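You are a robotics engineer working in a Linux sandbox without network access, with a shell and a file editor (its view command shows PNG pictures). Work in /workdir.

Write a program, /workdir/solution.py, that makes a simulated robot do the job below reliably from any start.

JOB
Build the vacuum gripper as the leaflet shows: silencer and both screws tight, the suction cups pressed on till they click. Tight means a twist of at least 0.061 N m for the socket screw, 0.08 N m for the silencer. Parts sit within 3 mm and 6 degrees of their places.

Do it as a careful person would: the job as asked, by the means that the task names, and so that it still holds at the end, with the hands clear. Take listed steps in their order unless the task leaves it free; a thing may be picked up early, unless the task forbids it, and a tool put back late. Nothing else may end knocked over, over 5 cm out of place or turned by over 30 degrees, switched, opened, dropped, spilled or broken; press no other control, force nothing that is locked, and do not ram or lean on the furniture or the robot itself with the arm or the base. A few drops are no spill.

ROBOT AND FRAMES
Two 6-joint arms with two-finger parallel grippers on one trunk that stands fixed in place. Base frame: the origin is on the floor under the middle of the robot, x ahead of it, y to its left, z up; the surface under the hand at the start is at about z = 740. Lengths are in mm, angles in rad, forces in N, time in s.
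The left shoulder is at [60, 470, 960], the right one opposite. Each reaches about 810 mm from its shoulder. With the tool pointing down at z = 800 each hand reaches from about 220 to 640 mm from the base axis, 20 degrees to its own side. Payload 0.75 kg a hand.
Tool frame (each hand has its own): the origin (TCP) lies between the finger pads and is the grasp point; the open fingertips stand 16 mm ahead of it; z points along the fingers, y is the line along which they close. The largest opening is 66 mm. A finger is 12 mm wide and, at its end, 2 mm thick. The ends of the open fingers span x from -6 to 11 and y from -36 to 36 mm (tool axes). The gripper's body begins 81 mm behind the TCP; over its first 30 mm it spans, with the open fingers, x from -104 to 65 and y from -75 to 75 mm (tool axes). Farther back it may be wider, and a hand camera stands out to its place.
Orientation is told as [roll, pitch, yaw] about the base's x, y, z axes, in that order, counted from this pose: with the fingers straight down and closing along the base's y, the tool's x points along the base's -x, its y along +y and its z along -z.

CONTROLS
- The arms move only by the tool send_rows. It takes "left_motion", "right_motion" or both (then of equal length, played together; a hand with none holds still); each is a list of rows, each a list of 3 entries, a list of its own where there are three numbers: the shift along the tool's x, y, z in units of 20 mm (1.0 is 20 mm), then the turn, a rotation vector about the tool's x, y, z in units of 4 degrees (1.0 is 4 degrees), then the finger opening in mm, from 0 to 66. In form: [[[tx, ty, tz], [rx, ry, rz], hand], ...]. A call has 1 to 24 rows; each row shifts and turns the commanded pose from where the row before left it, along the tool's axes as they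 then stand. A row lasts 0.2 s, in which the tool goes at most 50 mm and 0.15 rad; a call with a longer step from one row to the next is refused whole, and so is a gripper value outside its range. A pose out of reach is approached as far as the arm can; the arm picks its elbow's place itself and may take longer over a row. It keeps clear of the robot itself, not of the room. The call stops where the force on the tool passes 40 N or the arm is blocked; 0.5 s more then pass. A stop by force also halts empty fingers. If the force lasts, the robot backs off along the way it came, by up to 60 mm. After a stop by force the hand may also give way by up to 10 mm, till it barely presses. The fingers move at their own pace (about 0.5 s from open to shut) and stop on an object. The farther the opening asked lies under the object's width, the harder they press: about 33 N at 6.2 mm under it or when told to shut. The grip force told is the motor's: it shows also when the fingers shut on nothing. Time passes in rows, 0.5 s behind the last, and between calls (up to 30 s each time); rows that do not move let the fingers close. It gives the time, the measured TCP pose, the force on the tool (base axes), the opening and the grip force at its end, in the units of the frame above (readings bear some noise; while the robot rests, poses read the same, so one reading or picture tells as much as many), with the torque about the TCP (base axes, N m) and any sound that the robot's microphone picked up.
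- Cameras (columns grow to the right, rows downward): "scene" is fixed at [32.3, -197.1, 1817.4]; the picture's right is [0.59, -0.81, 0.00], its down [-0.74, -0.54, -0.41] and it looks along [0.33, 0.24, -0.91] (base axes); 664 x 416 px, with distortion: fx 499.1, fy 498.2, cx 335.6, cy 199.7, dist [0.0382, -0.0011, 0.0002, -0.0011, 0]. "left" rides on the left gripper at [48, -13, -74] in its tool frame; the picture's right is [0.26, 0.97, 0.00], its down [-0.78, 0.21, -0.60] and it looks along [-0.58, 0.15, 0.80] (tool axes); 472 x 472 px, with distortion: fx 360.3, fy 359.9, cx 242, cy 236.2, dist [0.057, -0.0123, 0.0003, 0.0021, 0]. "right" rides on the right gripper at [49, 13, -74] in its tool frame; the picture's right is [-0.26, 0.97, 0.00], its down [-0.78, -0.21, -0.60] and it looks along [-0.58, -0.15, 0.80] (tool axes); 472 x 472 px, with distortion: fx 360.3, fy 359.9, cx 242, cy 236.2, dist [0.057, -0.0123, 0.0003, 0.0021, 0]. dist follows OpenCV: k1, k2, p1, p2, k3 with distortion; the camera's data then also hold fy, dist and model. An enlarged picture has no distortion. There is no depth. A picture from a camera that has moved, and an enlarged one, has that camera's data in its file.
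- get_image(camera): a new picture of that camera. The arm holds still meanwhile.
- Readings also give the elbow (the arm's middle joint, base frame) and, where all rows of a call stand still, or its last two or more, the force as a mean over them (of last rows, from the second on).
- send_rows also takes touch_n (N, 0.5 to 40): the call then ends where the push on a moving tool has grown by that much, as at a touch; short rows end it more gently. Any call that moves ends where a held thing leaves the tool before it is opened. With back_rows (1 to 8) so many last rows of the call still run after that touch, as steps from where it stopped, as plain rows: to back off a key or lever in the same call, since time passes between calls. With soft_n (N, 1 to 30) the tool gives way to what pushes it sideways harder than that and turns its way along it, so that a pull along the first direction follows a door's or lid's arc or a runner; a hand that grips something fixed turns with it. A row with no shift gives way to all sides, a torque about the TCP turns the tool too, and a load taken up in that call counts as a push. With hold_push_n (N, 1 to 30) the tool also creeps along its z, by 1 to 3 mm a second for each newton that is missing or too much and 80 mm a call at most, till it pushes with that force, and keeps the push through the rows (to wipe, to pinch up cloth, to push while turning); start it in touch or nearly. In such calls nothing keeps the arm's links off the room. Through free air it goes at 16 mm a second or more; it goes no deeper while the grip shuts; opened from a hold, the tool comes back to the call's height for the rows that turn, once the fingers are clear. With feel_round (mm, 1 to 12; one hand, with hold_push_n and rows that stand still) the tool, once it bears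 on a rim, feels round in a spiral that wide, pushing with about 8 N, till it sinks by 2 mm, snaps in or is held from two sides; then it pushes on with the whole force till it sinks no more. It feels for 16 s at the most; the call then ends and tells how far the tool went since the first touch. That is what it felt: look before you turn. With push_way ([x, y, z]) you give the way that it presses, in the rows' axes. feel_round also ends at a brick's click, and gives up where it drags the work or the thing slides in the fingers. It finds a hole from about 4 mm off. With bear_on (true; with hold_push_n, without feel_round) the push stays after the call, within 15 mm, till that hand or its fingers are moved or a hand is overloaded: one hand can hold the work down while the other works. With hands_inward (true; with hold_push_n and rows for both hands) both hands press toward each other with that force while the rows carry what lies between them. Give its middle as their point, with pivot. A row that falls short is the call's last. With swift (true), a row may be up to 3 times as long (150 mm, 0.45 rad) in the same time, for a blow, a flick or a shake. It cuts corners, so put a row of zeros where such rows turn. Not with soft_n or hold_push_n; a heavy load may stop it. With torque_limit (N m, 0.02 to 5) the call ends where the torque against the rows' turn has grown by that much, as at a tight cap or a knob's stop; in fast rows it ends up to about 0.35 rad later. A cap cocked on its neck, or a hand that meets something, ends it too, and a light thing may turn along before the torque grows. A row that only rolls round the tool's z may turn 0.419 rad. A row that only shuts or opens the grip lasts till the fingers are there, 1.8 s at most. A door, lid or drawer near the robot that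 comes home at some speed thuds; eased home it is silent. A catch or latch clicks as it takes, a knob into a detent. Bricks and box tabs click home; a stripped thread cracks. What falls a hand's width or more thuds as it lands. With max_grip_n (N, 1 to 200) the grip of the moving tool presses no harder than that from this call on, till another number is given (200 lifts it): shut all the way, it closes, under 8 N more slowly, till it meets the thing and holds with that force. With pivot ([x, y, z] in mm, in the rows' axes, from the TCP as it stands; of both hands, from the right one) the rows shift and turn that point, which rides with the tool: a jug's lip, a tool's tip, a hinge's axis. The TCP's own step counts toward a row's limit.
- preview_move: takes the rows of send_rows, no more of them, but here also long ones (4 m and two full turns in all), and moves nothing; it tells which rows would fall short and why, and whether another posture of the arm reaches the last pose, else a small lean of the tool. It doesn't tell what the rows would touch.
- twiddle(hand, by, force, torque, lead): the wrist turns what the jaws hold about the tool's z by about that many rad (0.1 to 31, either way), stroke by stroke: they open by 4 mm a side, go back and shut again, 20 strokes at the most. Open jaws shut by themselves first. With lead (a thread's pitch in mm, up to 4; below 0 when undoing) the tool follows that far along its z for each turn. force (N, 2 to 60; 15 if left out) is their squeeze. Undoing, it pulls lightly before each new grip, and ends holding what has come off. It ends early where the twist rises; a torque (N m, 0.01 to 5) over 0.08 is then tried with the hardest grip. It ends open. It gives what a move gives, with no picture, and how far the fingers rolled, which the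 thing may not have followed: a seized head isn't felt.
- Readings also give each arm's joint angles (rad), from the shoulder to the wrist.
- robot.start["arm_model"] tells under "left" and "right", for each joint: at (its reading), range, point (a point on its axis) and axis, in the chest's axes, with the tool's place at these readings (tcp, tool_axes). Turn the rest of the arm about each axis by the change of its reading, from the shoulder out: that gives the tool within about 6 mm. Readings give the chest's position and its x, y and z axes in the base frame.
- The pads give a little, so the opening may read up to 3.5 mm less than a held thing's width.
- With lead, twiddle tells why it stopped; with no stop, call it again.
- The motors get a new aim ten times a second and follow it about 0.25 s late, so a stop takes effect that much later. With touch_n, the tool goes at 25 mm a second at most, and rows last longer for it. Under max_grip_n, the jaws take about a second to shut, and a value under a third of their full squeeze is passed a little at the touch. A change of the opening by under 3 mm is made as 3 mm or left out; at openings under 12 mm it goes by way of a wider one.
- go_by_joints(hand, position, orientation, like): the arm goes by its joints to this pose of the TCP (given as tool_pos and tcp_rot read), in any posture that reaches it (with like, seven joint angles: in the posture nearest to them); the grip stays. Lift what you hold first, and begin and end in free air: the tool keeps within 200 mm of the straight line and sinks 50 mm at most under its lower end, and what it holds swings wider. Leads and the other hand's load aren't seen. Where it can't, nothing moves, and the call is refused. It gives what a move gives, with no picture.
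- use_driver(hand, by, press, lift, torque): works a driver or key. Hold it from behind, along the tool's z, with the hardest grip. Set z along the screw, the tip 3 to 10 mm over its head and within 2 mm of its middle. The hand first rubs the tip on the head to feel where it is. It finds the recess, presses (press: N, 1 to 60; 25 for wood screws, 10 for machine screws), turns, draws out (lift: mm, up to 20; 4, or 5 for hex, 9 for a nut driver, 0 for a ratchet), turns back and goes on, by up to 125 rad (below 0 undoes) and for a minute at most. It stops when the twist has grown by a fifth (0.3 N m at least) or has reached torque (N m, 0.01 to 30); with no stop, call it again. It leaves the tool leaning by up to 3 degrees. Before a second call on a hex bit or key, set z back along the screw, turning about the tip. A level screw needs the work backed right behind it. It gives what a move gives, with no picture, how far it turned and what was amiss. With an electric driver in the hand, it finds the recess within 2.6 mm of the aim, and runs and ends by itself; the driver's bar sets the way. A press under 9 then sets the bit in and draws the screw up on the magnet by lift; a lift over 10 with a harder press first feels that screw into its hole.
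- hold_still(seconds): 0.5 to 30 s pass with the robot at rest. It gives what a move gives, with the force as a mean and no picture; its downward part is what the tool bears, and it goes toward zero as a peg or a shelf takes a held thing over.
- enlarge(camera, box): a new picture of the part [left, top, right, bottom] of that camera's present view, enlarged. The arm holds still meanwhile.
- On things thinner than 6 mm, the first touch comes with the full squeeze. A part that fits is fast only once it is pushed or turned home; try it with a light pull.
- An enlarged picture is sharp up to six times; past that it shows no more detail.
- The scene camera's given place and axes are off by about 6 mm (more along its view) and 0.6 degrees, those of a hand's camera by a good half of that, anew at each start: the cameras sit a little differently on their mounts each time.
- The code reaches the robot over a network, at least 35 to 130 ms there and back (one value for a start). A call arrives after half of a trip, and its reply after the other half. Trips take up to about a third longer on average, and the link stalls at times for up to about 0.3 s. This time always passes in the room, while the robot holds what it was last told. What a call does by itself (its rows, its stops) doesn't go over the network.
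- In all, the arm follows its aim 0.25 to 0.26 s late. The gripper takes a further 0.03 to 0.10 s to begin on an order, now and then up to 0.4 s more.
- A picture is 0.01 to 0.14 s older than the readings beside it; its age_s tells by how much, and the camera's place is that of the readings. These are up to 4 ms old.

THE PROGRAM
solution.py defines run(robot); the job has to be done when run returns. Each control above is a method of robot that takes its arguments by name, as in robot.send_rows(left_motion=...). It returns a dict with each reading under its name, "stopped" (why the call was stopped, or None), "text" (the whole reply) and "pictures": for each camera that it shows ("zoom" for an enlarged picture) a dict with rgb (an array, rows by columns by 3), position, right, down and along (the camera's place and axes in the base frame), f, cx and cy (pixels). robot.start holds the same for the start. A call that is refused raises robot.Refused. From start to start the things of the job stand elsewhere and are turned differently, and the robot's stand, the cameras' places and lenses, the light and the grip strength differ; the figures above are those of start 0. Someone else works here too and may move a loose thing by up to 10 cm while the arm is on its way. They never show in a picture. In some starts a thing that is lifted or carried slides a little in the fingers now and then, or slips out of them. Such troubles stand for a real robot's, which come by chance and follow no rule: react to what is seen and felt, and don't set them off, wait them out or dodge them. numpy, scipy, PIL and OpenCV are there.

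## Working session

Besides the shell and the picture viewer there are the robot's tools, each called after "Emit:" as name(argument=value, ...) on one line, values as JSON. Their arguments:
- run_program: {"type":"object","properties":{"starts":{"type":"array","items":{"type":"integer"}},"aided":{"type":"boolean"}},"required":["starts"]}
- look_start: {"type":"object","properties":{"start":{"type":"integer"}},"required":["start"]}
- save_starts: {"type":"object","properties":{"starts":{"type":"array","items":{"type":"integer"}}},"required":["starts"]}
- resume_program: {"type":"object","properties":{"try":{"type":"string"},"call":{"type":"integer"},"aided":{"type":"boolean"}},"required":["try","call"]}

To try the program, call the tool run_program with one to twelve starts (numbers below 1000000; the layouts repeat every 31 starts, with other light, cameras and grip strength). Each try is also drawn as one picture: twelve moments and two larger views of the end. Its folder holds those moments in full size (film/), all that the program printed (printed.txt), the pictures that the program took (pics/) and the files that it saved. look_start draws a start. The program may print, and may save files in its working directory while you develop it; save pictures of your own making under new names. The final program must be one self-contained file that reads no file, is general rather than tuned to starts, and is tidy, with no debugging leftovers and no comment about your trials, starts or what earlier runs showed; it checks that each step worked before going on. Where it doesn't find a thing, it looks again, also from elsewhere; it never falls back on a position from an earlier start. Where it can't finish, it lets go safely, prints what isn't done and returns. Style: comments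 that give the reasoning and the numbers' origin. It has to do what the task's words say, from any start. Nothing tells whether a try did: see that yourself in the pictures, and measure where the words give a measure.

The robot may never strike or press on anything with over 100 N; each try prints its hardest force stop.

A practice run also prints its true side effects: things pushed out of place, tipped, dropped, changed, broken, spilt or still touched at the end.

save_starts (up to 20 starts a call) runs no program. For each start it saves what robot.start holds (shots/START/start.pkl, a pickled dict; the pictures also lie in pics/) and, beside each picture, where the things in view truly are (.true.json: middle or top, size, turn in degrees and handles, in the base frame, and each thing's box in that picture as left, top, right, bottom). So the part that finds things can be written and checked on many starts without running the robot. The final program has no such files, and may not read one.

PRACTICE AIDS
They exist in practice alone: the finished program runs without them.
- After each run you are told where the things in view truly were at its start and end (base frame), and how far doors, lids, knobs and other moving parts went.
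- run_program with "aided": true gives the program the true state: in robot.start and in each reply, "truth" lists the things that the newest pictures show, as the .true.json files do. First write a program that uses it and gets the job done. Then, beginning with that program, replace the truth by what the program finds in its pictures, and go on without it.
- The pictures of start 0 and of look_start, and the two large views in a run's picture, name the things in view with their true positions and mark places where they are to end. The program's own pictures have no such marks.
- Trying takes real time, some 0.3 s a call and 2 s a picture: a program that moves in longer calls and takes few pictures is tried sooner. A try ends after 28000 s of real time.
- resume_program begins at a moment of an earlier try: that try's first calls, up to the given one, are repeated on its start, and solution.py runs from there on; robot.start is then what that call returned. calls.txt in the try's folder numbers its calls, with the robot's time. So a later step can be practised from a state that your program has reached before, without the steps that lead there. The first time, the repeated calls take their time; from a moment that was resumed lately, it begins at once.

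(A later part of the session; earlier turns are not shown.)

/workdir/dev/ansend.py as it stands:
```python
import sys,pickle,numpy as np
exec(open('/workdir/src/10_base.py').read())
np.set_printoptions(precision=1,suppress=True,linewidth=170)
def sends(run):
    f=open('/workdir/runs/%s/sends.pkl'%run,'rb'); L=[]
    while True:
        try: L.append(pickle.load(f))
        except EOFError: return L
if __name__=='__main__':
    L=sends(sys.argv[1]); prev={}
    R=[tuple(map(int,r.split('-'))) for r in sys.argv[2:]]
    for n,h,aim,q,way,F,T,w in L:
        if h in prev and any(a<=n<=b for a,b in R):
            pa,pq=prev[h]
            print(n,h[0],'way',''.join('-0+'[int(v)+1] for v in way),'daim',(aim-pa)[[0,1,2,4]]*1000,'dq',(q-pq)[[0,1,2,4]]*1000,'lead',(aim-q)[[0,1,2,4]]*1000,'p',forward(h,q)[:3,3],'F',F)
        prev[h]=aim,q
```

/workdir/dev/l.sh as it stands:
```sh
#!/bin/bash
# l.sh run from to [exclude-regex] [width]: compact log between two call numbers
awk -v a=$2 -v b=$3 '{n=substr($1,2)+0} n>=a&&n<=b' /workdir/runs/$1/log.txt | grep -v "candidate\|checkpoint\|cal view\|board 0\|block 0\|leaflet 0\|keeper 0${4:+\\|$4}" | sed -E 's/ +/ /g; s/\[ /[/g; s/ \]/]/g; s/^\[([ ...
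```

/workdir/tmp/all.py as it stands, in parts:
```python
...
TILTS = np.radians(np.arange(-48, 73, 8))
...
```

```bash
cd /workdir && for r in 11 5; do n=$(grep -B400 "PUT BACK" runs/027_start$r/log.txt | grep MOVE | tail -1 | sed -E 's/^\[([0-9]+).*/\1/'); dev/l.sh 027_start$r $n $((n+36)) "" 140 | head -26; done
```

```text
507v80 MOVE suction cup right [314. -492. 754.] -> [430. -151. 844.] w 30 cost 0.4 pick 8/287 [-0. 0.6 -0.1] put 8/528 [-0. 1.4 -0.1]
510v82 sight [-1.3 0.32 -0.03] [0.27 -0.08 0.47 -0.] 102 0.89 0.98 [310. -492. 754.] t0 y-105.0
515v82 at grasp [0.78 0.1 0.37]
516v82 width 23.5 25.9 [0.29 0.22 0.28]
520v84 hold [0.2 -0.27 -0.5 -0.03 0.07 -0.] 60 0.87 [432.03 -152.4 868.8] t0.6 [431. -153. 870.] t2 y-60.0
520v84 body [-0.04 0.74 -0.19] 52 1.00
527v84 hover [-2.14 -1.54 2.05]
528v84 sink 3 [-0.22 -0.61 -0.93] [5.2 5.2 14.5] 28.0
529v84 sink 3 [-0.32 -0.71 -0.92] [0. 0.1 12.3] 28.0
530v84 sink 10 [-0.41 -1.01 -1.31] [-0.5 -0.4 17.7] 28.0
531v84 sink 17 [-1.23 -2.33 -8.51] [5.6 4.4 14.7] 27.8
532v84 sink 17 [-1.03 -2.03 -9.41] [5.1 4.1 20.4] 27.8
533v84 sink 17 [-1.03 -2.03 -9.61] [5.1 4.8 22.4] 27.8
534v84 sink 23 [-1.04 -1.82 -10.4] [7.8 7.2 28.] 28.0
535v84 sink 28 [-0.85 -1.83 -11.2] [8.3 5.5 28.8] 27.8
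542v84 hover [2.19 1.84 4.26]
543v84 sink 3 [-0.53 -0.51 -1.99] [0. 0.2 6.7] 27.5
1795v152 MOVE suction cup left [373. 220. 754.] -> [475. 95. 844.] w 30 cost 0.6 pick 8/375 [-0. 0.5 0.1] put 8/542 [0. 1.1 -0.1]
1798v154 sight [0.12 1.66 -0.03] [-0.01 0.32 0.3 -0.] 109 0.97 0.98 [377. 223. 754.] t0 y15.0
1803v154 at grasp [0.54 -0.69 0.1]
1804v154 width 23.6 24.7 [0.89 -1.57 -0.16]
1808v156 hold [1.61 0.29 1.39 -0.02 -0.36 0.01] 16 0.24 [473.2 93.7 874.18] t0.9 [477. 96. 878.] t36 y14.0
1808v156 body [0.86 0.14 -0.17] 32 0.84
1812v156 hover [-0.04 -0.14 2.55]
1813v156 sink 3 [-1.99 2.2 -4.56] [-1.2 0.8 4.9] 28.0
1814v156 sink 3 [-2.18 1.61 -5.57] [-2. 1.9 8.5] 28.0
1815v156 sink 3 [-2.48 2.01 -6.26] [-3.7 1.6 7.6] 28.0
1816v156 sink 10 [-2.67 2.31 -7.46] [-2. 0.8 16.] 28.0
1817v156 sink 10 [-2.77 2.31 -7.56] [-0.6 0.3 17.1] 28.0
1818v156 sink 17 [-2.97 2.12 -7.77] [-1.4 0.6 22.6] 28.0
1819v156 sink 23 [-4.26 2.52 -9.95] [1.6 -2.6 25.5] 28.0
1820v156 sink 23 [-6.37 4.4 -14.11] [-5.4 2.5 23.5] 27.2
1821v156 sink 23 [-6.88 4.7 -14.7] [-6.6 3.9 23.3] 27.2
1822v156 sink 28 [-13.11 9.94 -33.43] [-3.6 2.2 15.8] 25.2
1823v156 sink 28 [-13.11 9.94 -33.52] [-3.3 1.8 17.1] 25.2
1825v156 hover [-0.44 -0.02 2.52]
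1826v156 sink 3 [-3.08 2.19 -7.62] [-0.2 0.7 1.2] 25.2
1827v156 sink 3 [-2.25 1.52 -12.73] [0.5 -1.3 2.8] 25.2
1828v156 sink 3 [-2.34 1.22 -13.03] [0.1 -0.7 2.2] 25.2
1829v156 sink 10 [-2.03 0.74 -14.25] [-0.7 -1.1 8.7] 25.2
1830v156 sink 10 [-2.02 0.54 -15.05] [2.2 -2. 6.5] 25.2
1831v156 sink 17 [-2.31 1.14 -16.95] [9.8 -7.9 14.7] 25.2
```

```bash
cd /workdir && for d in runs/027_*; do grep "MOVE\|hold \[" $d/log.txt | sed -E 's/ +/ /g; s/\[ /[/g' | awk -v r=${d#*start} '/MOVE/{k=$5; if(k=="suction")k="cup"; match($0,/put [0-9]+/); p=substr($0,RSTART+4,RLENGTH-4); next}{sub(/^[^]]*\] hold /,""); print r,k,p,$0}'; done | sed -E 's/([0-9]\.[0-9])[0-9]/\1/g; s/ y-?[0-9.]+$//' | awk '$NF!="t0"&&$NF!="t1" || $2=="cup"' | cut -c1-120; dev/l.sh 027_start11 543 600 "" 70 | awk '/hover/{print p; printf "%s",$0; next}{p=" ... "$0}' | head
```

```text
11 screw 8 [-0.6 -0.2 -0.0 0.3 0.2 -0.0] 18 0.4 [394.2 -123.1 849.0] t1.0 [393. -124. 848.] t2
11 cup 8 [0.2 -0.2 -0.5 -0.0 0.0 -0. ] 60 0.8 [432.0 -152.4 868.8 ] t0.6 [431. -153. 870.] t2
11 cup 8 [-0.1 -0.4 0.0 -0.0 0.1 -0. ] 7 0.1 [312.0 -493.3 780.6] t0.3 [311. -493. 811.] t79
11 cup 0 [0.0 -0.1 -0.6 -0.0 -0.9 -0. ] 61 1.0 [362.2 -47.9 869.2] t0.4 [362. -49. 870.] t2
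11 cup 0 [-0.3 -0.0 -0.4 -0.0 -1.0 -0. ] 60 1.0 [359.8 -152.3 869.6] t0.6 [358. -153. 870.] t2
15 screw 48 [-0.0 -0.3 0.6 0.1 -1.3 -0.1] 59 0.8 [556.3 69.7 852.2] t2.0 [547. 74. 852.] t2
4 screw 32 [0.2 -0.5 0.3 0.2 -0.1 -0.1] 22 0.3 [552.7 -29.5 851.0] t0.5 [547. -27. 850.] t2
5 cup 8 [1.6 0.2 1.3 -0.0 -0.3 0.0] 16 0.2 [473.2 93.7 874.1] t0.9 [477. 96. 878.] t36
5 cup 8 [-0.9 0.1 -0.4 0.0 -0.1 -0. ] 5 0.0 [372.2 224.0 781.2] t0.3 [363. 234. 798.] t152
5 cup 8 [-0.5 0.1 -0.6 -0.0 -0.1 0.0] 34 0.5 [473.4 93.4 873.0] t0.3 [476. 97. 875.] t4
5 cup 40 [-1.3 0.1 -0.7 -0. 0.5 0.0] 40 0.5 [405.0 97.1 874.6] t0.4 [408. 98. 875.] t2
5 cup 0 [-1.3 0.2 1.4 0.0 -1.2 0. ] 61 1.0 [474.0 200.8 868.9] t0.8 [477. 203. 870.] t2
8 screw 16 [-0.2 -0.2 -0.0 0.1 -0.5 -0.0] 25 0.7 [393.4 25.5 850.3] t0.4 [396. 26. 850.] t3
8 cup 8 [-0.2 0.2 -0.5 -0. 0.9 0. ] 30 0.5 [427.1 49.0 877.4] t0.7 [428. 50. 878.] t1
8 cup 24 [-1.4 0.0 0.5 -0. 0.6 -0. ] 22 0.4 [428.3 -55.9 872.6] t0.7 [431. -55. 873.] t4
8 cup 0 [-0.7 -0.1 -1.1 0.0 0.8 -0. ] 63 1.0 [359.0 -52.2 870.1] t1.1 [362. -52. 870.] t2
8 cup 24 [-0.7 -0.3 0.8 0.1 0.2 -0.0] 32 0.4 [357.3 55.1 872.3] t0.1 [359. 55. 873.] t2
 ... 552v84 sink 28 [-1.5 0.17 -18.68] [8.5 9.1 22.] 24.8
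559v84 hover [-0.57 0.28 3.62] ... 569v84 sink 28 [-7.38 -1.81 -20.6] [-0.3 1.9 21.4] 24.5
572v84 hover [-0.27 0.18 4.52] ... 583v84 sink 28 [-12.27 -8.73 -32.47] [-1.7 0.1 17.3] 22.8
589v84 hover [-0.31 -0.05 4.08]
```

```bash
cd /workdir && python3 - <<'EOF'
import cv2,pickle,numpy as np
L=[]
for r,n in ((11,83),(11,84),(5,155),(5,156)):
    i=cv2.imread('runs/027_start%d/o%03d.jpg'%(r,n)); L.append(cv2.resize(i,None,fx=.65,fy=.65,interpolation=cv2.INTER_AREA))
cv2.imwrite('tmp/m.png',np.hstack(L))
EOF
cat runs/027_*/log.txt | grep hover | sed -E 's/.*hover \[//; s/\]//' | awk '{d=sqrt($1*$1+$2*$2); n++; a+=(d<.62); b+=(d<1); c+=(d<1.5)} END{print n,a/n,b/n,c/n}'; python3 dev/ansend.py 027_start11 521-528 | cut -c1-135
```

```text
2761 0.563564 0.704093 0.855125
521 r way +++--+ daim [  1.7  22.2  25.9 -49.5] dq [  8.9  16.5  22.9 -41.9] lead [  1.5  -3.9  19.8 -25.4] p [ 432.9 -148.5  864.5] F 
522 r way -+-++- daim [ -6.    8.3 -28.   21.2] dq [-2.7  0.1  1.8 -3.3] lead [ -1.8   4.3 -10.   -0.8] p [ 433.  -148.4  863.9] F [-2.
523 r way ++--+- daim [ 6.   0.1 -0.1  0.2] dq [ 4.   0.2  0.6 11.4] lead [  0.2   4.1 -10.8 -12.1] p [ 430.7 -149.5  864. ] F [-3.  -2
524 r way -+-++- daim [-6.   0.2 -0.4  0.5] dq [-5.   0.  -0.5  1.5] lead [ -0.8   4.4 -10.7 -13.1] p [ 431.3 -150.4  864.2] F [-4.6 -2
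525 r way ++---- daim [ 6.  0. -0. -6.] dq [ 3.9  0.3 -0.8 -3.8] lead [  1.3   4.1  -9.9 -15.3] p [ 431.4 -149.1  864.1] F [0.2 0.4 1.6
526 r way -+-++- daim [-6.   0.3 -0.5  6.5] dq [-1.5  0.5  0.3  8.9] lead [ -3.2   3.9 -10.7 -17.7] p [ 430.3 -150.7  864.1] F [-4.8 -4
527 r way -+-+-+ daim [-0.   0.5 -1.  -5. ] dq [-1.3 -0.4 -0.7 -2.3] lead [ -1.9   4.8 -11.  -20.4] p [ 430.7 -150.1  864.4] F [-2.7 -2
528 r way 0++0-0 daim [  1.9  10.5  29.9 -10. ] dq [ -0.6  -2.6  14.3 -16.9] lead [  0.6  18.    4.6 -13.4] p [ 430.5 -150.7  861.5] F 
```

View /workdir/tmp/m.png

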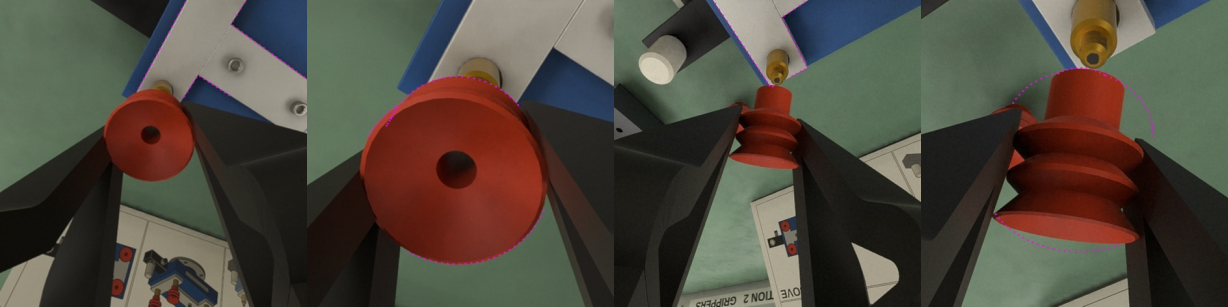

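```bash
cd /workdir
for r in 4 15 5; do n=$(grep "tighten" runs/027_start$r/log.txt | sed -n 2p | sed -E 's/^\[([0-9]+).*/\1/'); echo "== $r"; dev/l.sh 027_start$r $((n-40)) $((n-1)) "sink\|MOVE\|grasp\|width\|hold\|hover" 130 | tail -3; dev/l.sh 027_start$r $n $((n+230)) "send_ro\|hover" 150 | sed -E 's/^[0-9]+v[0-9]+ //; s/([0-9]\.[0-9])[0-9]([] ])/\1\2/g; s/stroke //' | awk '/took/{printf "%s ",$0; next}1' | head -$((r==5?24:13)); done
```

```text
== 4
295v69 body [0.23 0.41 0.02] 97 1.00
310v70 sight [-1.66 -1.22 -0.15] [3.43 2.69 -3.44 0.] 16 0.43 1.00 [545. -74. 804.] t0 y-1.0
312v71 body [-0.09 -0.63 -0.2] 82 0.94
tighten right lean 0.3 idle -0.000
took [-0.4 0.0 0.6] 0.1 [0.0] w 6.8 [-1.0 -0.4 0.5] [545. -26. 804.] t0 y-16.0
0.3 [0.0] w 6.8 [-1.7 -0.9 1.5] [545. -26. 804.] t0 y-67.0
0.4 [0.0] w 6.1 [-0.1 -0.7 4.6] [545. -26. 803.] t0 y-133.0
took [3.0 4.7 7.1] 0.6 [-0.] w 0.0 [3.6 5.2 7.4] [545. -26. 803.] t0 y-154.0
took [2.2 0.9 0.8] 0.7 [0.0] w 6.8 [1.9 0.4 0.4] [545. -26. 803.] t0 y172.0
0.9 [0.0] w 6.8 [2.9 0.8 0.2] 
took [-0.7 -1.2 0.6] 1.0 [0.0] w 7.0 [-1.4 -0.7 1.8] 
took [-0.3 -0.4 2.] 1.1 [0.0] w 6.8 [0.2 -0.3 0.8] 
1.3 [0.0] w 6.8 [-1.0 -0.6 1.8] 
took [0.4 0.6 0.9] 1.4 [0.0] w 7.0 [1.0 0.0 0.3] 
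1.6 [0.0] w 7.0 [0.2 -0.2 0.5] 
1.7 [0.0] w 7.0 [0.1 -0.3 1.0] 
== 15
435v73 sight [-4.4 -9.22 -1.06] [-0.46 -0.74 -0.15 0.] 9 0.21 1.00 [545. 74. 804.] t0 y-8.0
435v73 NOT CONFIRMED
438v74 body [-0.05 -0.68 -0.8] 75 0.91
tighten left lean 0.3 idle -0.001
took [0.2 0.1 0.5] 0.1 [0.0] w 7.4 [-0.0 0.1 1.1] [545. 26. 804.] t0 y-85.0
0.3 [0.0] w 7.4 [-0.2 -0.2 1.3] [545. 26. 804.] t0 y-133.0
0.4 [0.0] w 7.1 [-0.0 -1.2 4.2] [545. 26. 803.] t0 y-174.0
took [-0.3 0.8 0.5] 0.6 [0.0] w 7.1 [-0.9 0.3 0.8] [545. 26. 803.] t0 y141.0
0.7 [0.0] w 7.1 [-1.1 1.0 0.7] [545. 26. 803.] t0 y91.0
0.9 [0.0] w 7.4 [-1.0 0.8 1.7] 
took [-1.3 2.3 0.3] 1.0 [0.0] w 6.8 [-1.8 2.6 1.4] 
took [0.2 1.4 0.4] 1.1 [0.0] w 7.1 [-0.8 0.6 1.2] 
1.3 [0.0] w 7.4 [-0.8 0.7 0.7] 
1.4 [0.0] w 7.4 [-0.6 0.3 1.0] 
1.6 [0.0] w 7.4 [-0.7 0.5 0.7] 
1.7 [-0.0] w 7.1 [-1.1 0.9 1.7] 
== 5
389v69 body [-0.18 -0.2 -0.48] 54 0.98
403v70 sight [-0.19 -0.95 -0.03] [0.96 1.25 -2.51 -0.] 20 0.61 1.00 [445. 126. 804.] t0 y3.0
407v71 body [0.14 0.72 -0.37] 74 1.00
tighten left lean 0.0 idle 0.038
took [0.3 0.7 0.4] 0.4 [0.0] w 7.2 [-1.7 -0.8 0.3] [445. 174. 804.] t0 y-100.0
0.8 [0.0] w 7.2 [-1.7 -0.8 0.3] [445. 174. 803.] t0 y119.0
1.1 [-0.0] w 6.8 [-1.9 -0.9 0.5] 
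1.5 [0.] w 7.2 [-1.7 -0.3 0.4] 
1.9 [-0.0] w 7.2 [-1.7 -0.0 0.4] 
2.3 [0.0] w 7.2 [-1.7 -0.1 0.3] 
2.7 [-0.0] w 6.8 [-1.7 -0.0 0.3] 
3.1 [-0.0] w 7.2 [-1.6 0.3 0.4] 
3.4 [-0.0] w 7.2 [-1.8 -0.3 0.5] 
3.8 [-0.0] w 7.2 [-1.7 -0.2 0.4] 
4.2 [0.0] w 7.2 [-1.7 -0.0 0.4] 
4.6 [-0.0] w 7.2 [-1.6 -0.2 0.4] 
5.0 [-0.0] w 7.2 [-1.7 -0.4 0.3] 
5.3 [-0.0] w 7.2 [-1.6 0.3 0.3] 
5.7 [-0.0] w 7.2 [-1.7 -0.2 0.4] 
6.1 [0.0 0.0 0.0 0.0 0.0 0.0 0. -0.0 -0.0] w 6.4 [-1.0 -0.5 2.1] [445. 174. 799.] t0 y14.0
took [-0.0 0.6 0.3] 6.5 [0.0 0.0 0.0 0.0 0.0 0.0 -0.0 -0.0 -0.] w 7.2 [-1.1 0.1 0.5] [445. 174. 799.] t0 y11.0
6.9 [-0. 0.0 0.0 0.0 0.0 0.0 0.0 0.0 -0.0] w 7.2 [-0.8 -0.5 0.9] [445. 174. 799.] t0 y9.0
7.3 [0.0 0.0 0.0 0.0 0.1 0.0 0.0 -0.0 -0.] w 7.2 [-0.7 -0.8 2.3] [445. 174. 799.] t0 y6.0
took [-0.3 0.5 0.2] 7.6 [-0.0 0.0 0.0 0.0 0.0 0.0 0.0 0. -0.0] w 7.2 [-1.2 0.2 0.6] [445. 174. 799.] t0 y5.0
8.0 [-0. 0.0 0.0 0.0 0.0 0.0 0.0 0.0 -0.0] w 7.2 [-1.0 -0.0 1.1] [445. 174. 799.] t0 y3.0
8.4 [0.0 0.0 0.1 0.1 0.0 0.0 0.0 0.0 0.0] w 7.2 [-1.0 -0.6 2.1] [445. 174. 799.] t0 y2.0
took [0.0 -1.3 2.4] took [-0.5 -0. 0.] 8.8 [-0.0 -0.0 0.0 0.0 0.0 0.0 0.0 0.0 0.0] w 7.2 [-1.1 -0.0 0.3] [445. 174. 799.] t0 y0.0
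```

```bash
cd /workdir && wc -l src/*.py dev/*.py
```

```text
   171 src/10_base.py
   232 src/20_arm.py
   218 src/30_vision.py
   112 src/35_body.py
   205 src/40_parts.py
   219 src/45_bench.py
    96 src/50_survey.py
   205 src/60_plan.py
   334 src/70_handle.py
    99 src/80_job.py
    14 dev/anfric.py
    16 dev/ansend.py
    18 dev/anstiff.py
    11 dev/build.py
    27 dev/fake.py
    35 dev/fitbody.py
    48 dev/fitfinger.py
    34 dev/fitfinger2.py
    35 dev/fitkin.py
    48 dev/fitkin2.py
    32 dev/fitprof.py
    14 dev/gshape.py
    88 dev/hooks.py
    33 dev/kin.py
    19 dev/layouts.py
    34 dev/lib0.py
    12 dev/m.py
     9 dev/mont.py
    21 dev/names.py
    30 dev/off.py
    20 dev/plot.py
     8 dev/sub.py
    16 dev/sv.py
     9 dev/tab.py
    16 dev/tmap.py
    17 dev/tplan.py
    46 dev/vis.py
    10 dev/x_cal.py
    22 dev/x_fric.py
    12 dev/x_full.py
    24 dev/x_prof.py
    36 dev/x_tq.py
    66 dev/xlib.py
  2771 total
```

```bash
cd /workdir && cat src/10_base.py src/20_arm.py
```

```text
"""Builds the vacuum gripper of the leaflet: silencer, four stems, keeper, two screws, four cups.

Poses are 4 x 4 matrices in the base frame; lengths are in mm and angles in rad.
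"""
import functools
import itertools

import cv2
import numpy as np
from scipy import ndimage
from scipy.optimize import least_squares, linear_sum_assignment
from scipy.spatial.transform import Rotation

# ---------------------------------------------------------------------------------------------
# Geometry
# ---------------------------------------------------------------------------------------------

UP = np.array([0.0, 0.0, 1.0])
TOOL_DOWN = np.diag([-1.0, 1.0, -1.0])  # the tool's axes at roll = pitch = yaw = 0


class Trouble(Exception):
    """A step did not work; whoever catches it looks again, tries anew or gives up."""


def frame(turn=None, place=(0, 0, 0)):
    pose = np.eye(4)
    if turn is not None:
        pose[:3, :3] = turn
    pose[:3, 3] = place
    return pose


def inverse(pose):
    return frame(pose[:3, :3].T, -pose[:3, :3].T @ pose[:3, 3])


def apply(pose, points):
    return np.asarray(points, float) @ pose[:3, :3].T + pose[:3, 3]


def shifted(pose, by):
    return frame(pose[:3, :3], pose[:3, 3] + by)


def raised(pose, height):
    return shifted(pose, UP * height)


def turn_by(vector):
    return cv2.Rodrigues(np.asarray(vector, float))[0]


def turn_vector(turn):
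    return Rotation.from_matrix(turn).as_rotvec()


def nudged(pose, step):
    """The pose after a small shift (step[:3]) and turn (step[3:]) in its own axes."""
    return pose @ frame(turn_by(step[3:]), step[:3])


def about_y(angle):
    c, s = np.cos(angle), np.sin(angle)
    return np.array([[c, 0, s], [0, 1.0, 0], [-s, 0, c]])


def about_z(angle):
    c, s = np.cos(angle), np.sin(angle)
    return np.array([[c, -s, 0], [s, c, 0], [0, 0, 1.0]])


def length(vector):
    return float(np.linalg.norm(vector))


def unit(vectors):
    vectors = np.asarray(vectors, float)
    return vectors / np.maximum(np.linalg.norm(vectors, axis=-1, keepdims=True), 1e-9)


def angle_between(a, b):
    return float(np.arccos(np.clip(unit(a) @ unit(b), -1, 1)))


def bearing(vector):
    return float(np.arctan2(vector[1], vector[0]))


def wrapped(angle):
    return (angle + np.pi) % (2 * np.pi) - np.pi


def turn_onto(a, b):
    """The shortest turn that takes direction a to direction b."""
    return turn_by(unit(np.cross(a, b)) * angle_between(a, b))


def between(a, b, share):
    """The pose that share of the way along the straight line from pose a to pose b."""
    turn = a[:3, :3] @ turn_by(share * turn_vector(a[:3, :3].T @ b[:3, :3]))
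    return frame(turn, a[:3, 3] + share * (b[:3, 3] - a[:3, 3]))


def tool_turn(heading, tilt):
    """Tool axes with a level closing line and the fingers leaning by tilt toward heading."""
    return about_z(heading) @ about_y(-tilt) @ TOOL_DOWN


# ---------------------------------------------------------------------------------------------
# Arm kinematics. The lengths and ranges are those of robot.start["arm_model"]; its third joint
# has no range and is left out.
# ---------------------------------------------------------------------------------------------

SIDE = {"left": 1.0, "right": -1.0}
UPPER_ARM, ELBOW_CRANK, FOREARM, HAND = 305.85, 0.196, 300.0, 199.7
# The ranges less a margin for the readings' errors. The wrist stays bent to one side, since its
# two roll joints would flip over on the way to the other.
JOINT_LOW = np.array([-2.9, -1.7, 0.15, -2.85, 0.25, -2.85])
JOINT_HIGH = np.array([2.9, 1.195, 3.0, 2.85, 2.05, 2.85])


def shoulder(hand):
    return np.array([60.0, 470.0 * SIDE[hand], 960.0])


def chain(hand, q):
    """The tool's pose, and a point on and the direction of each joint's axis."""
    mirror = -SIDE[hand]
    waist = about_z(mirror * q[0])
    start = shoulder(hand)
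    elbow = start + waist @ about_y(q[1] + ELBOW_CRANK)[:, 2] * UPPER_ARM
    forearm = waist @ about_y(q[1] + q[2]) @ about_z(mirror * q[3])
    wrist = elbow + forearm[:, 2] * FOREARM
    tool = forearm @ about_y(q[4]) @ about_z(mirror * q[5])
    points = np.array([start, start, elbow, wrist, wrist, wrist])
    axes = np.array([mirror * UP, waist[:, 1], waist[:, 1], mirror * forearm[:, 2],
                     forearm[:, 1], mirror * tool[:, 2]])
    return frame(tool, wrist + tool[:, 2] * HAND), points, axes


def forward(hand, q):
    return chain(hand, q)[0]


def levers(hand, q):
    """How far the TCP goes for each rad of each joint (3 x 6)."""
    pose, points, axes = chain(hand, q)
    return np.cross(axes, pose[:3, 3] - points).T


def stretch(hand, pose):
    """The distance from the shoulder to the wrist."""
    return length(pose[:3, 3] - pose[:3, 2] * HAND - shoulder(hand))


def backward(hand, pose):
    """The elbow-up joint angles for a tool pose; one out of reach gives the stretched arm."""
    mirror = -SIDE[hand]
    wrist = pose[:3, 3] - pose[:3, 2] * HAND - shoulder(hand)
    span = min(length(wrist), UPPER_ARM + FOREARM - 0.5)
    slope = np.arctan2(length(wrist[:2]), wrist[2])
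    upper = slope - np.arccos((UPPER_ARM**2 + span**2 - FOREARM**2) / (2 * UPPER_ARM * span))
    fore = slope + np.arccos((FOREARM**2 + span**2 - UPPER_ARM**2) / (2 * FOREARM * span))
    rest = (about_z(bearing(wrist)) @ about_y(fore)).T @ pose[:3, :3]
    return np.array([mirror * bearing(wrist), upper - ELBOW_CRANK, fore - upper + ELBOW_CRANK,
                     mirror * np.arctan2(rest[1, 2], rest[0, 2]),
                     np.arccos(np.clip(rest[2, 2], -1, 1)),
                     mirror * np.arctan2(rest[2, 1], -rest[2, 0])])


# ---------------------------------------------------------------------------------------------
# One arm: where it truly is, and how to move it in spite of its friction
# ---------------------------------------------------------------------------------------------

OPEN = 66.0
ROW_MM, ROW_RAD, ROLL_RAD, ROWS_PER_CALL = 48.0, 0.145, 0.41, 24  # inside the limits of send_rows
STIFFNESS = np.array([43, 265, 227, 78, 80, 10.4]) * 1000  # of the joints, in N mm / rad


class Stopped(Trouble):
    """A move was ended early: by a force, a blocked arm, or a part leaving the fingers."""


class Arm:
    def __init__(self, robot, hand):
        self.robot, self.hand = robot, hand
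        self.reply = robot.start
        self.other = self           # the other arm, which shares each reply
        self.held = None            # the part in the fingers, with its pose in the tool's axes
        self.offsets = np.zeros(6)  # true joint angles minus their readings
        self.aim = forward(hand, self.reading + self.lead(self.reading, np.zeros(6)))
        self.way = np.zeros(6)      # the direction in which each joint was last driven
        self.grip = OPEN
        self.sounds = ""            # what has been heard during this arm's moves
        self.white_balance = np.ones(3, np.float32)
        read = frame(Rotation.from_euler("xyz", self.read("tcp_rot")).as_matrix() @ TOOL_DOWN,
                     self.read("tool_pos"))
        self.given_mount = inverse(read) @ given_pose(robot.start["pictures"][hand])
        self.mount = self.given_mount  # the camera's true pose in the tool's axes

    def read(self, name):
        return np.array(self.reply[f"{self.hand}_{name}"], float)

    @property
    def reading(self):
        """The joint readings. They come in steps of 1.5 mrad; the TCP's reading refines them."""
        q = np.delete(self.read("joint angles"), 2)
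        miss = self.read("tool_pos") - forward(self.hand, q)[:3, 3]
        return q + np.linalg.pinv(levers(self.hand, q)) @ miss

    @property
    def joints(self):
        return self.reading + self.offsets

    @property
    def pose(self):
        return forward(self.hand, self.joints)

    @property
    def opening(self):
        return float(self.read("grip_width"))

    def lead(self, q, way):
        """How far each joint's command must lie ahead of the joint to drive it that way.

        A joint stays put until its spring beats its friction, and gravity bends the spring.
        At the shoulder both grow with the arm's overhang.
        """
        overhang = UPPER_ARM * np.sin(q[1] + ELBOW_CRANK)
        slack = np.array([3.0, 13.5 + 0.032 * overhang, 7.0, 2.0, 3.0, 3.0])
        sag = np.array([0.0, -0.07 * overhang, 3.0, 0.0, -15.0, 0.0])
        return (sag + slack * way) / 1000

    def call(self, control, **arguments):
        try:
            self.reply = self.other.reply = getattr(self.robot, control)(**arguments)
        except self.robot.Refused as refusal:
            raise Trouble(f"{control} was refused: {refusal}") from refusal
        self.sounds += str(self.reply.get("heard") or "")
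        return self.reply

    def row(self, start, end):
        step = inverse(start) @ end
        return [(step[:3, 3] / 20).tolist(), (np.degrees(turn_vector(step[:3, :3])) / 4).tolist(),
                float(self.grip)]

    def send(self, aims, **options):
        """Command the given poses, a row for each, or more where the step is too long."""
        rows = []
        for aim in aims:
            step = inverse(self.aim) @ aim
            parts = int(max(length(step[:3, 3]) / ROW_MM,
                            length(turn_vector(step[:3, :3])) / ROW_RAD)) + 1
            poses = [between(self.aim, aim, i / parts) for i in range(parts + 1)]
            rows += [self.row(a, b) for a, b in zip(poses, poses[1:])]
            self.aim = aim
        self.play(rows, **options)

    def play(self, rows, **options):
        for first in range(0, len(rows), ROWS_PER_CALL):
            motion = {f"{self.hand}_motion": rows[first:first + ROWS_PER_CALL]}
            if self.call("send_rows", **motion, **options)["stopped"]:
                self.aim, self.way = forward(self.hand, self.reading), np.zeros(6)
                raise Stopped(self.reply["stopped"])
        trace_send(self)  #DEV

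    def anchor(self, moved=True):
        """Work out the command anew from the readings of the joints that have just moved.

        Rows are steps from a commanded pose that the robot does not tell, so it is inferred.
        """
        q = self.reading
        command = np.where(moved, q + self.lead(q, self.way), backward(self.hand, self.aim))
        self.aim = forward(self.hand, command)

    def follow(self, path, rest=0, free=True, **options):
        """Drive the joints through true angles, a row for each, with the friction made good.

        free says that the tool ends in the open, where any lag is due to friction alone.
        """
        start = last = self.reading
        aims = []
        for index, q in enumerate(np.array(path) - self.offsets):
            way = np.where(abs(q - last) > 3e-4, np.sign(q - last), self.way)
            if index == 0 and (way[1:3] != self.way[1:3]).any():
                # Take up the big joints' slack first, or the small ones would set off alone.
                aims.append(forward(self.hand, last + self.lead(last, way)))
            aims.append(forward(self.hand, q + self.lead(q, way)))
            self.way, last = way, q
        self.send(aims + aims[-1:] * rest, **options)
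        if free:
            self.anchor(abs(self.reading - start) > 2e-3)

    def line(self, target, pace=25.0, rest=1, start=None, **options):
        """Go straight to a true pose, by at most pace mm a row."""
        start = self.pose if start is None else start
        step = inverse(start) @ target
        rows = max(length(step[:3, 3]) / pace, length(turn_vector(step[:3, :3])) / 0.12)
        path = [backward(self.hand, between(start, target, share)) for share in eased(rows)]
        self.follow(path, rest, **options)

    def swing(self, *legs, rest=1):
        """Go by the joints through lists of true poses, slowing down at the end of each list."""
        path = [self.joints]
        for leg in legs:
            angles = joint_path(self.hand, path[-1], leg)
            poses = [forward(self.hand, q) for q in angles]
            steps = [inverse(a) @ b for a, b in zip(poses[:1] + poses, poses)]
            rows = np.cumsum([max(length(step[:3, 3]) / 44, length(turn_vector(step[:3, :3])) / 0.135)
                              for step in steps])
            path += [[np.interp(share * rows[-1], rows, joint) for joint in angles.T]
                     for share in eased(rows[-1])]
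        self.follow(path[1:], rest)

    def settle(self, target, sideways=0.5, upward=1.5, tries=6):
        """Bring the fingertips, or the held part's foot, that near to their place at a true pose."""
        spot = self.held.pose[:3, 3] if self.held else UP * TIP

        def misses(q):
            pose = forward(self.hand, q)
            return np.r_[(apply(pose, spot) - apply(target, spot)) / (sideways, sideways, upward),
                         turn_vector(target[:3, :3].T @ pose[:3, :3]) / 0.03]

        for _ in range(tries):
            q, miss = self.joints, misses(self.joints)
            if length(miss) < 1.2:
                return
            slopes = np.array([misses(q + step) - miss for step in np.eye(6) * 1e-4]).T * 1e4
            # Turning a big joint back through its slack lands about 1 mm off, so it may sit out.
            steps = [-np.linalg.pinv(slopes * (1, upper, elbow, 1, 1, 1)) @ miss
                     for upper in (0, 1) for elbow in (0, 1)]
            step = min(steps, key=lambda step: length(miss + slopes @ step) ** 2
                       + (step * self.way < -3e-4) @ (0, 0.8, 0.4, 0, 0, 0))
            self.follow([q + step], rest=1)

    def press(self, pose, force, rows=3, rest=1, **options):
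        """Hold a true pose against something, and bear down on it with a force (up, if below 0).

        Each joint is commanded as far past its place as its share of the force bends it. A command
        that merely lay deeper would also push sideways, most of all with a leaning hand.
        """
        q = backward(self.hand, pose)
        self.way = np.sign(np.round(backward(self.hand, raised(pose, -np.sign(force))) - q, 4))
        bend = -force * levers(self.hand, q)[2] / STIFFNESS
        start, q = backward(self.hand, self.aim), q - self.offsets
        end = q + self.lead(q, self.way) + bend
        aims = [forward(self.hand, start + (end - start) * (i + 1) / rows) for i in range(rows)]
        self.send(aims + aims[-1:] * rest, **options)

        self.grip = opening
        self.send([self.aim])

    def roll(self, *strokes):
        """For each (opening, angle), set the fingers and then turn the last joint alone.

        Returns the torque against a tightening turn at the end, in N m.
        """
        rows = []
        for opening, angle in strokes:
            steps = int(np.ceil(abs(angle) / ROLL_RAD))
            turns = [0.0] * (opening != self.grip) + [angle / max(steps, 1)] * steps
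            self.grip = opening
            rows += [self.row(frame(), frame(about_z(turn))) for turn in turns]
            self.aim = self.aim @ frame(about_z(angle))
        self.play(rows)
        return -float(self.read("ft_torque") @ forward(self.hand, self.reading)[:3, 2])

    def look(self, point=None, radius=None):
        """A picture, enlarged to a ball around a point if one is given."""
        lens = self.robot.start["pictures"][self.hand]
        height, width = lens["rgb"].shape[:2]
        box = np.array([0, 0, width, height])
        if point is not None:
            x, y, depth = apply(inverse(self.pose @ self.mount), point)
            half = np.clip(lens["f"] * radius / depth, width / 12, min(width, height) / 2)
            middle = np.array([lens["cx"], lens["cy"]]) + lens["f"] * np.array([x, y]) / depth
            middle = np.clip(middle, half, np.array([width, height]) - half)
            box = np.r_[middle - half, middle + half]
        reply = self.robot.enlarge(camera=self.hand, box=[int(round(v)) for v in box])
        return View(reply["pictures"]["zoom"], self)


def joint_path(hand, start, poses):
    """Joint angles that go evenly from pose to pose. Such a path never leaves the arm's reach."""
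    stops = [start] + [backward(hand, pose) for pose in poses]
    return np.concatenate([np.linspace(a, b, 9) for a, b in zip(stops, stops[1:])])


def eased(rows):
    """Shares of a way that takes that many full rows, with a gentle start and end."""
    if rows < 0.25:
        return [1.0]
    steps = np.array([0.5] * int(rows > 0.85) + [1.0] * int(np.ceil(max(rows - 1.35, 0))) + [0.6, 0.25])
    return np.cumsum(steps) / steps.sum()


def given_pose(picture):
    axes = np.array([picture["right"], picture["down"], picture["along"]]).T
    return frame(Rotation.from_matrix(axes).as_matrix(), picture["position"])
```

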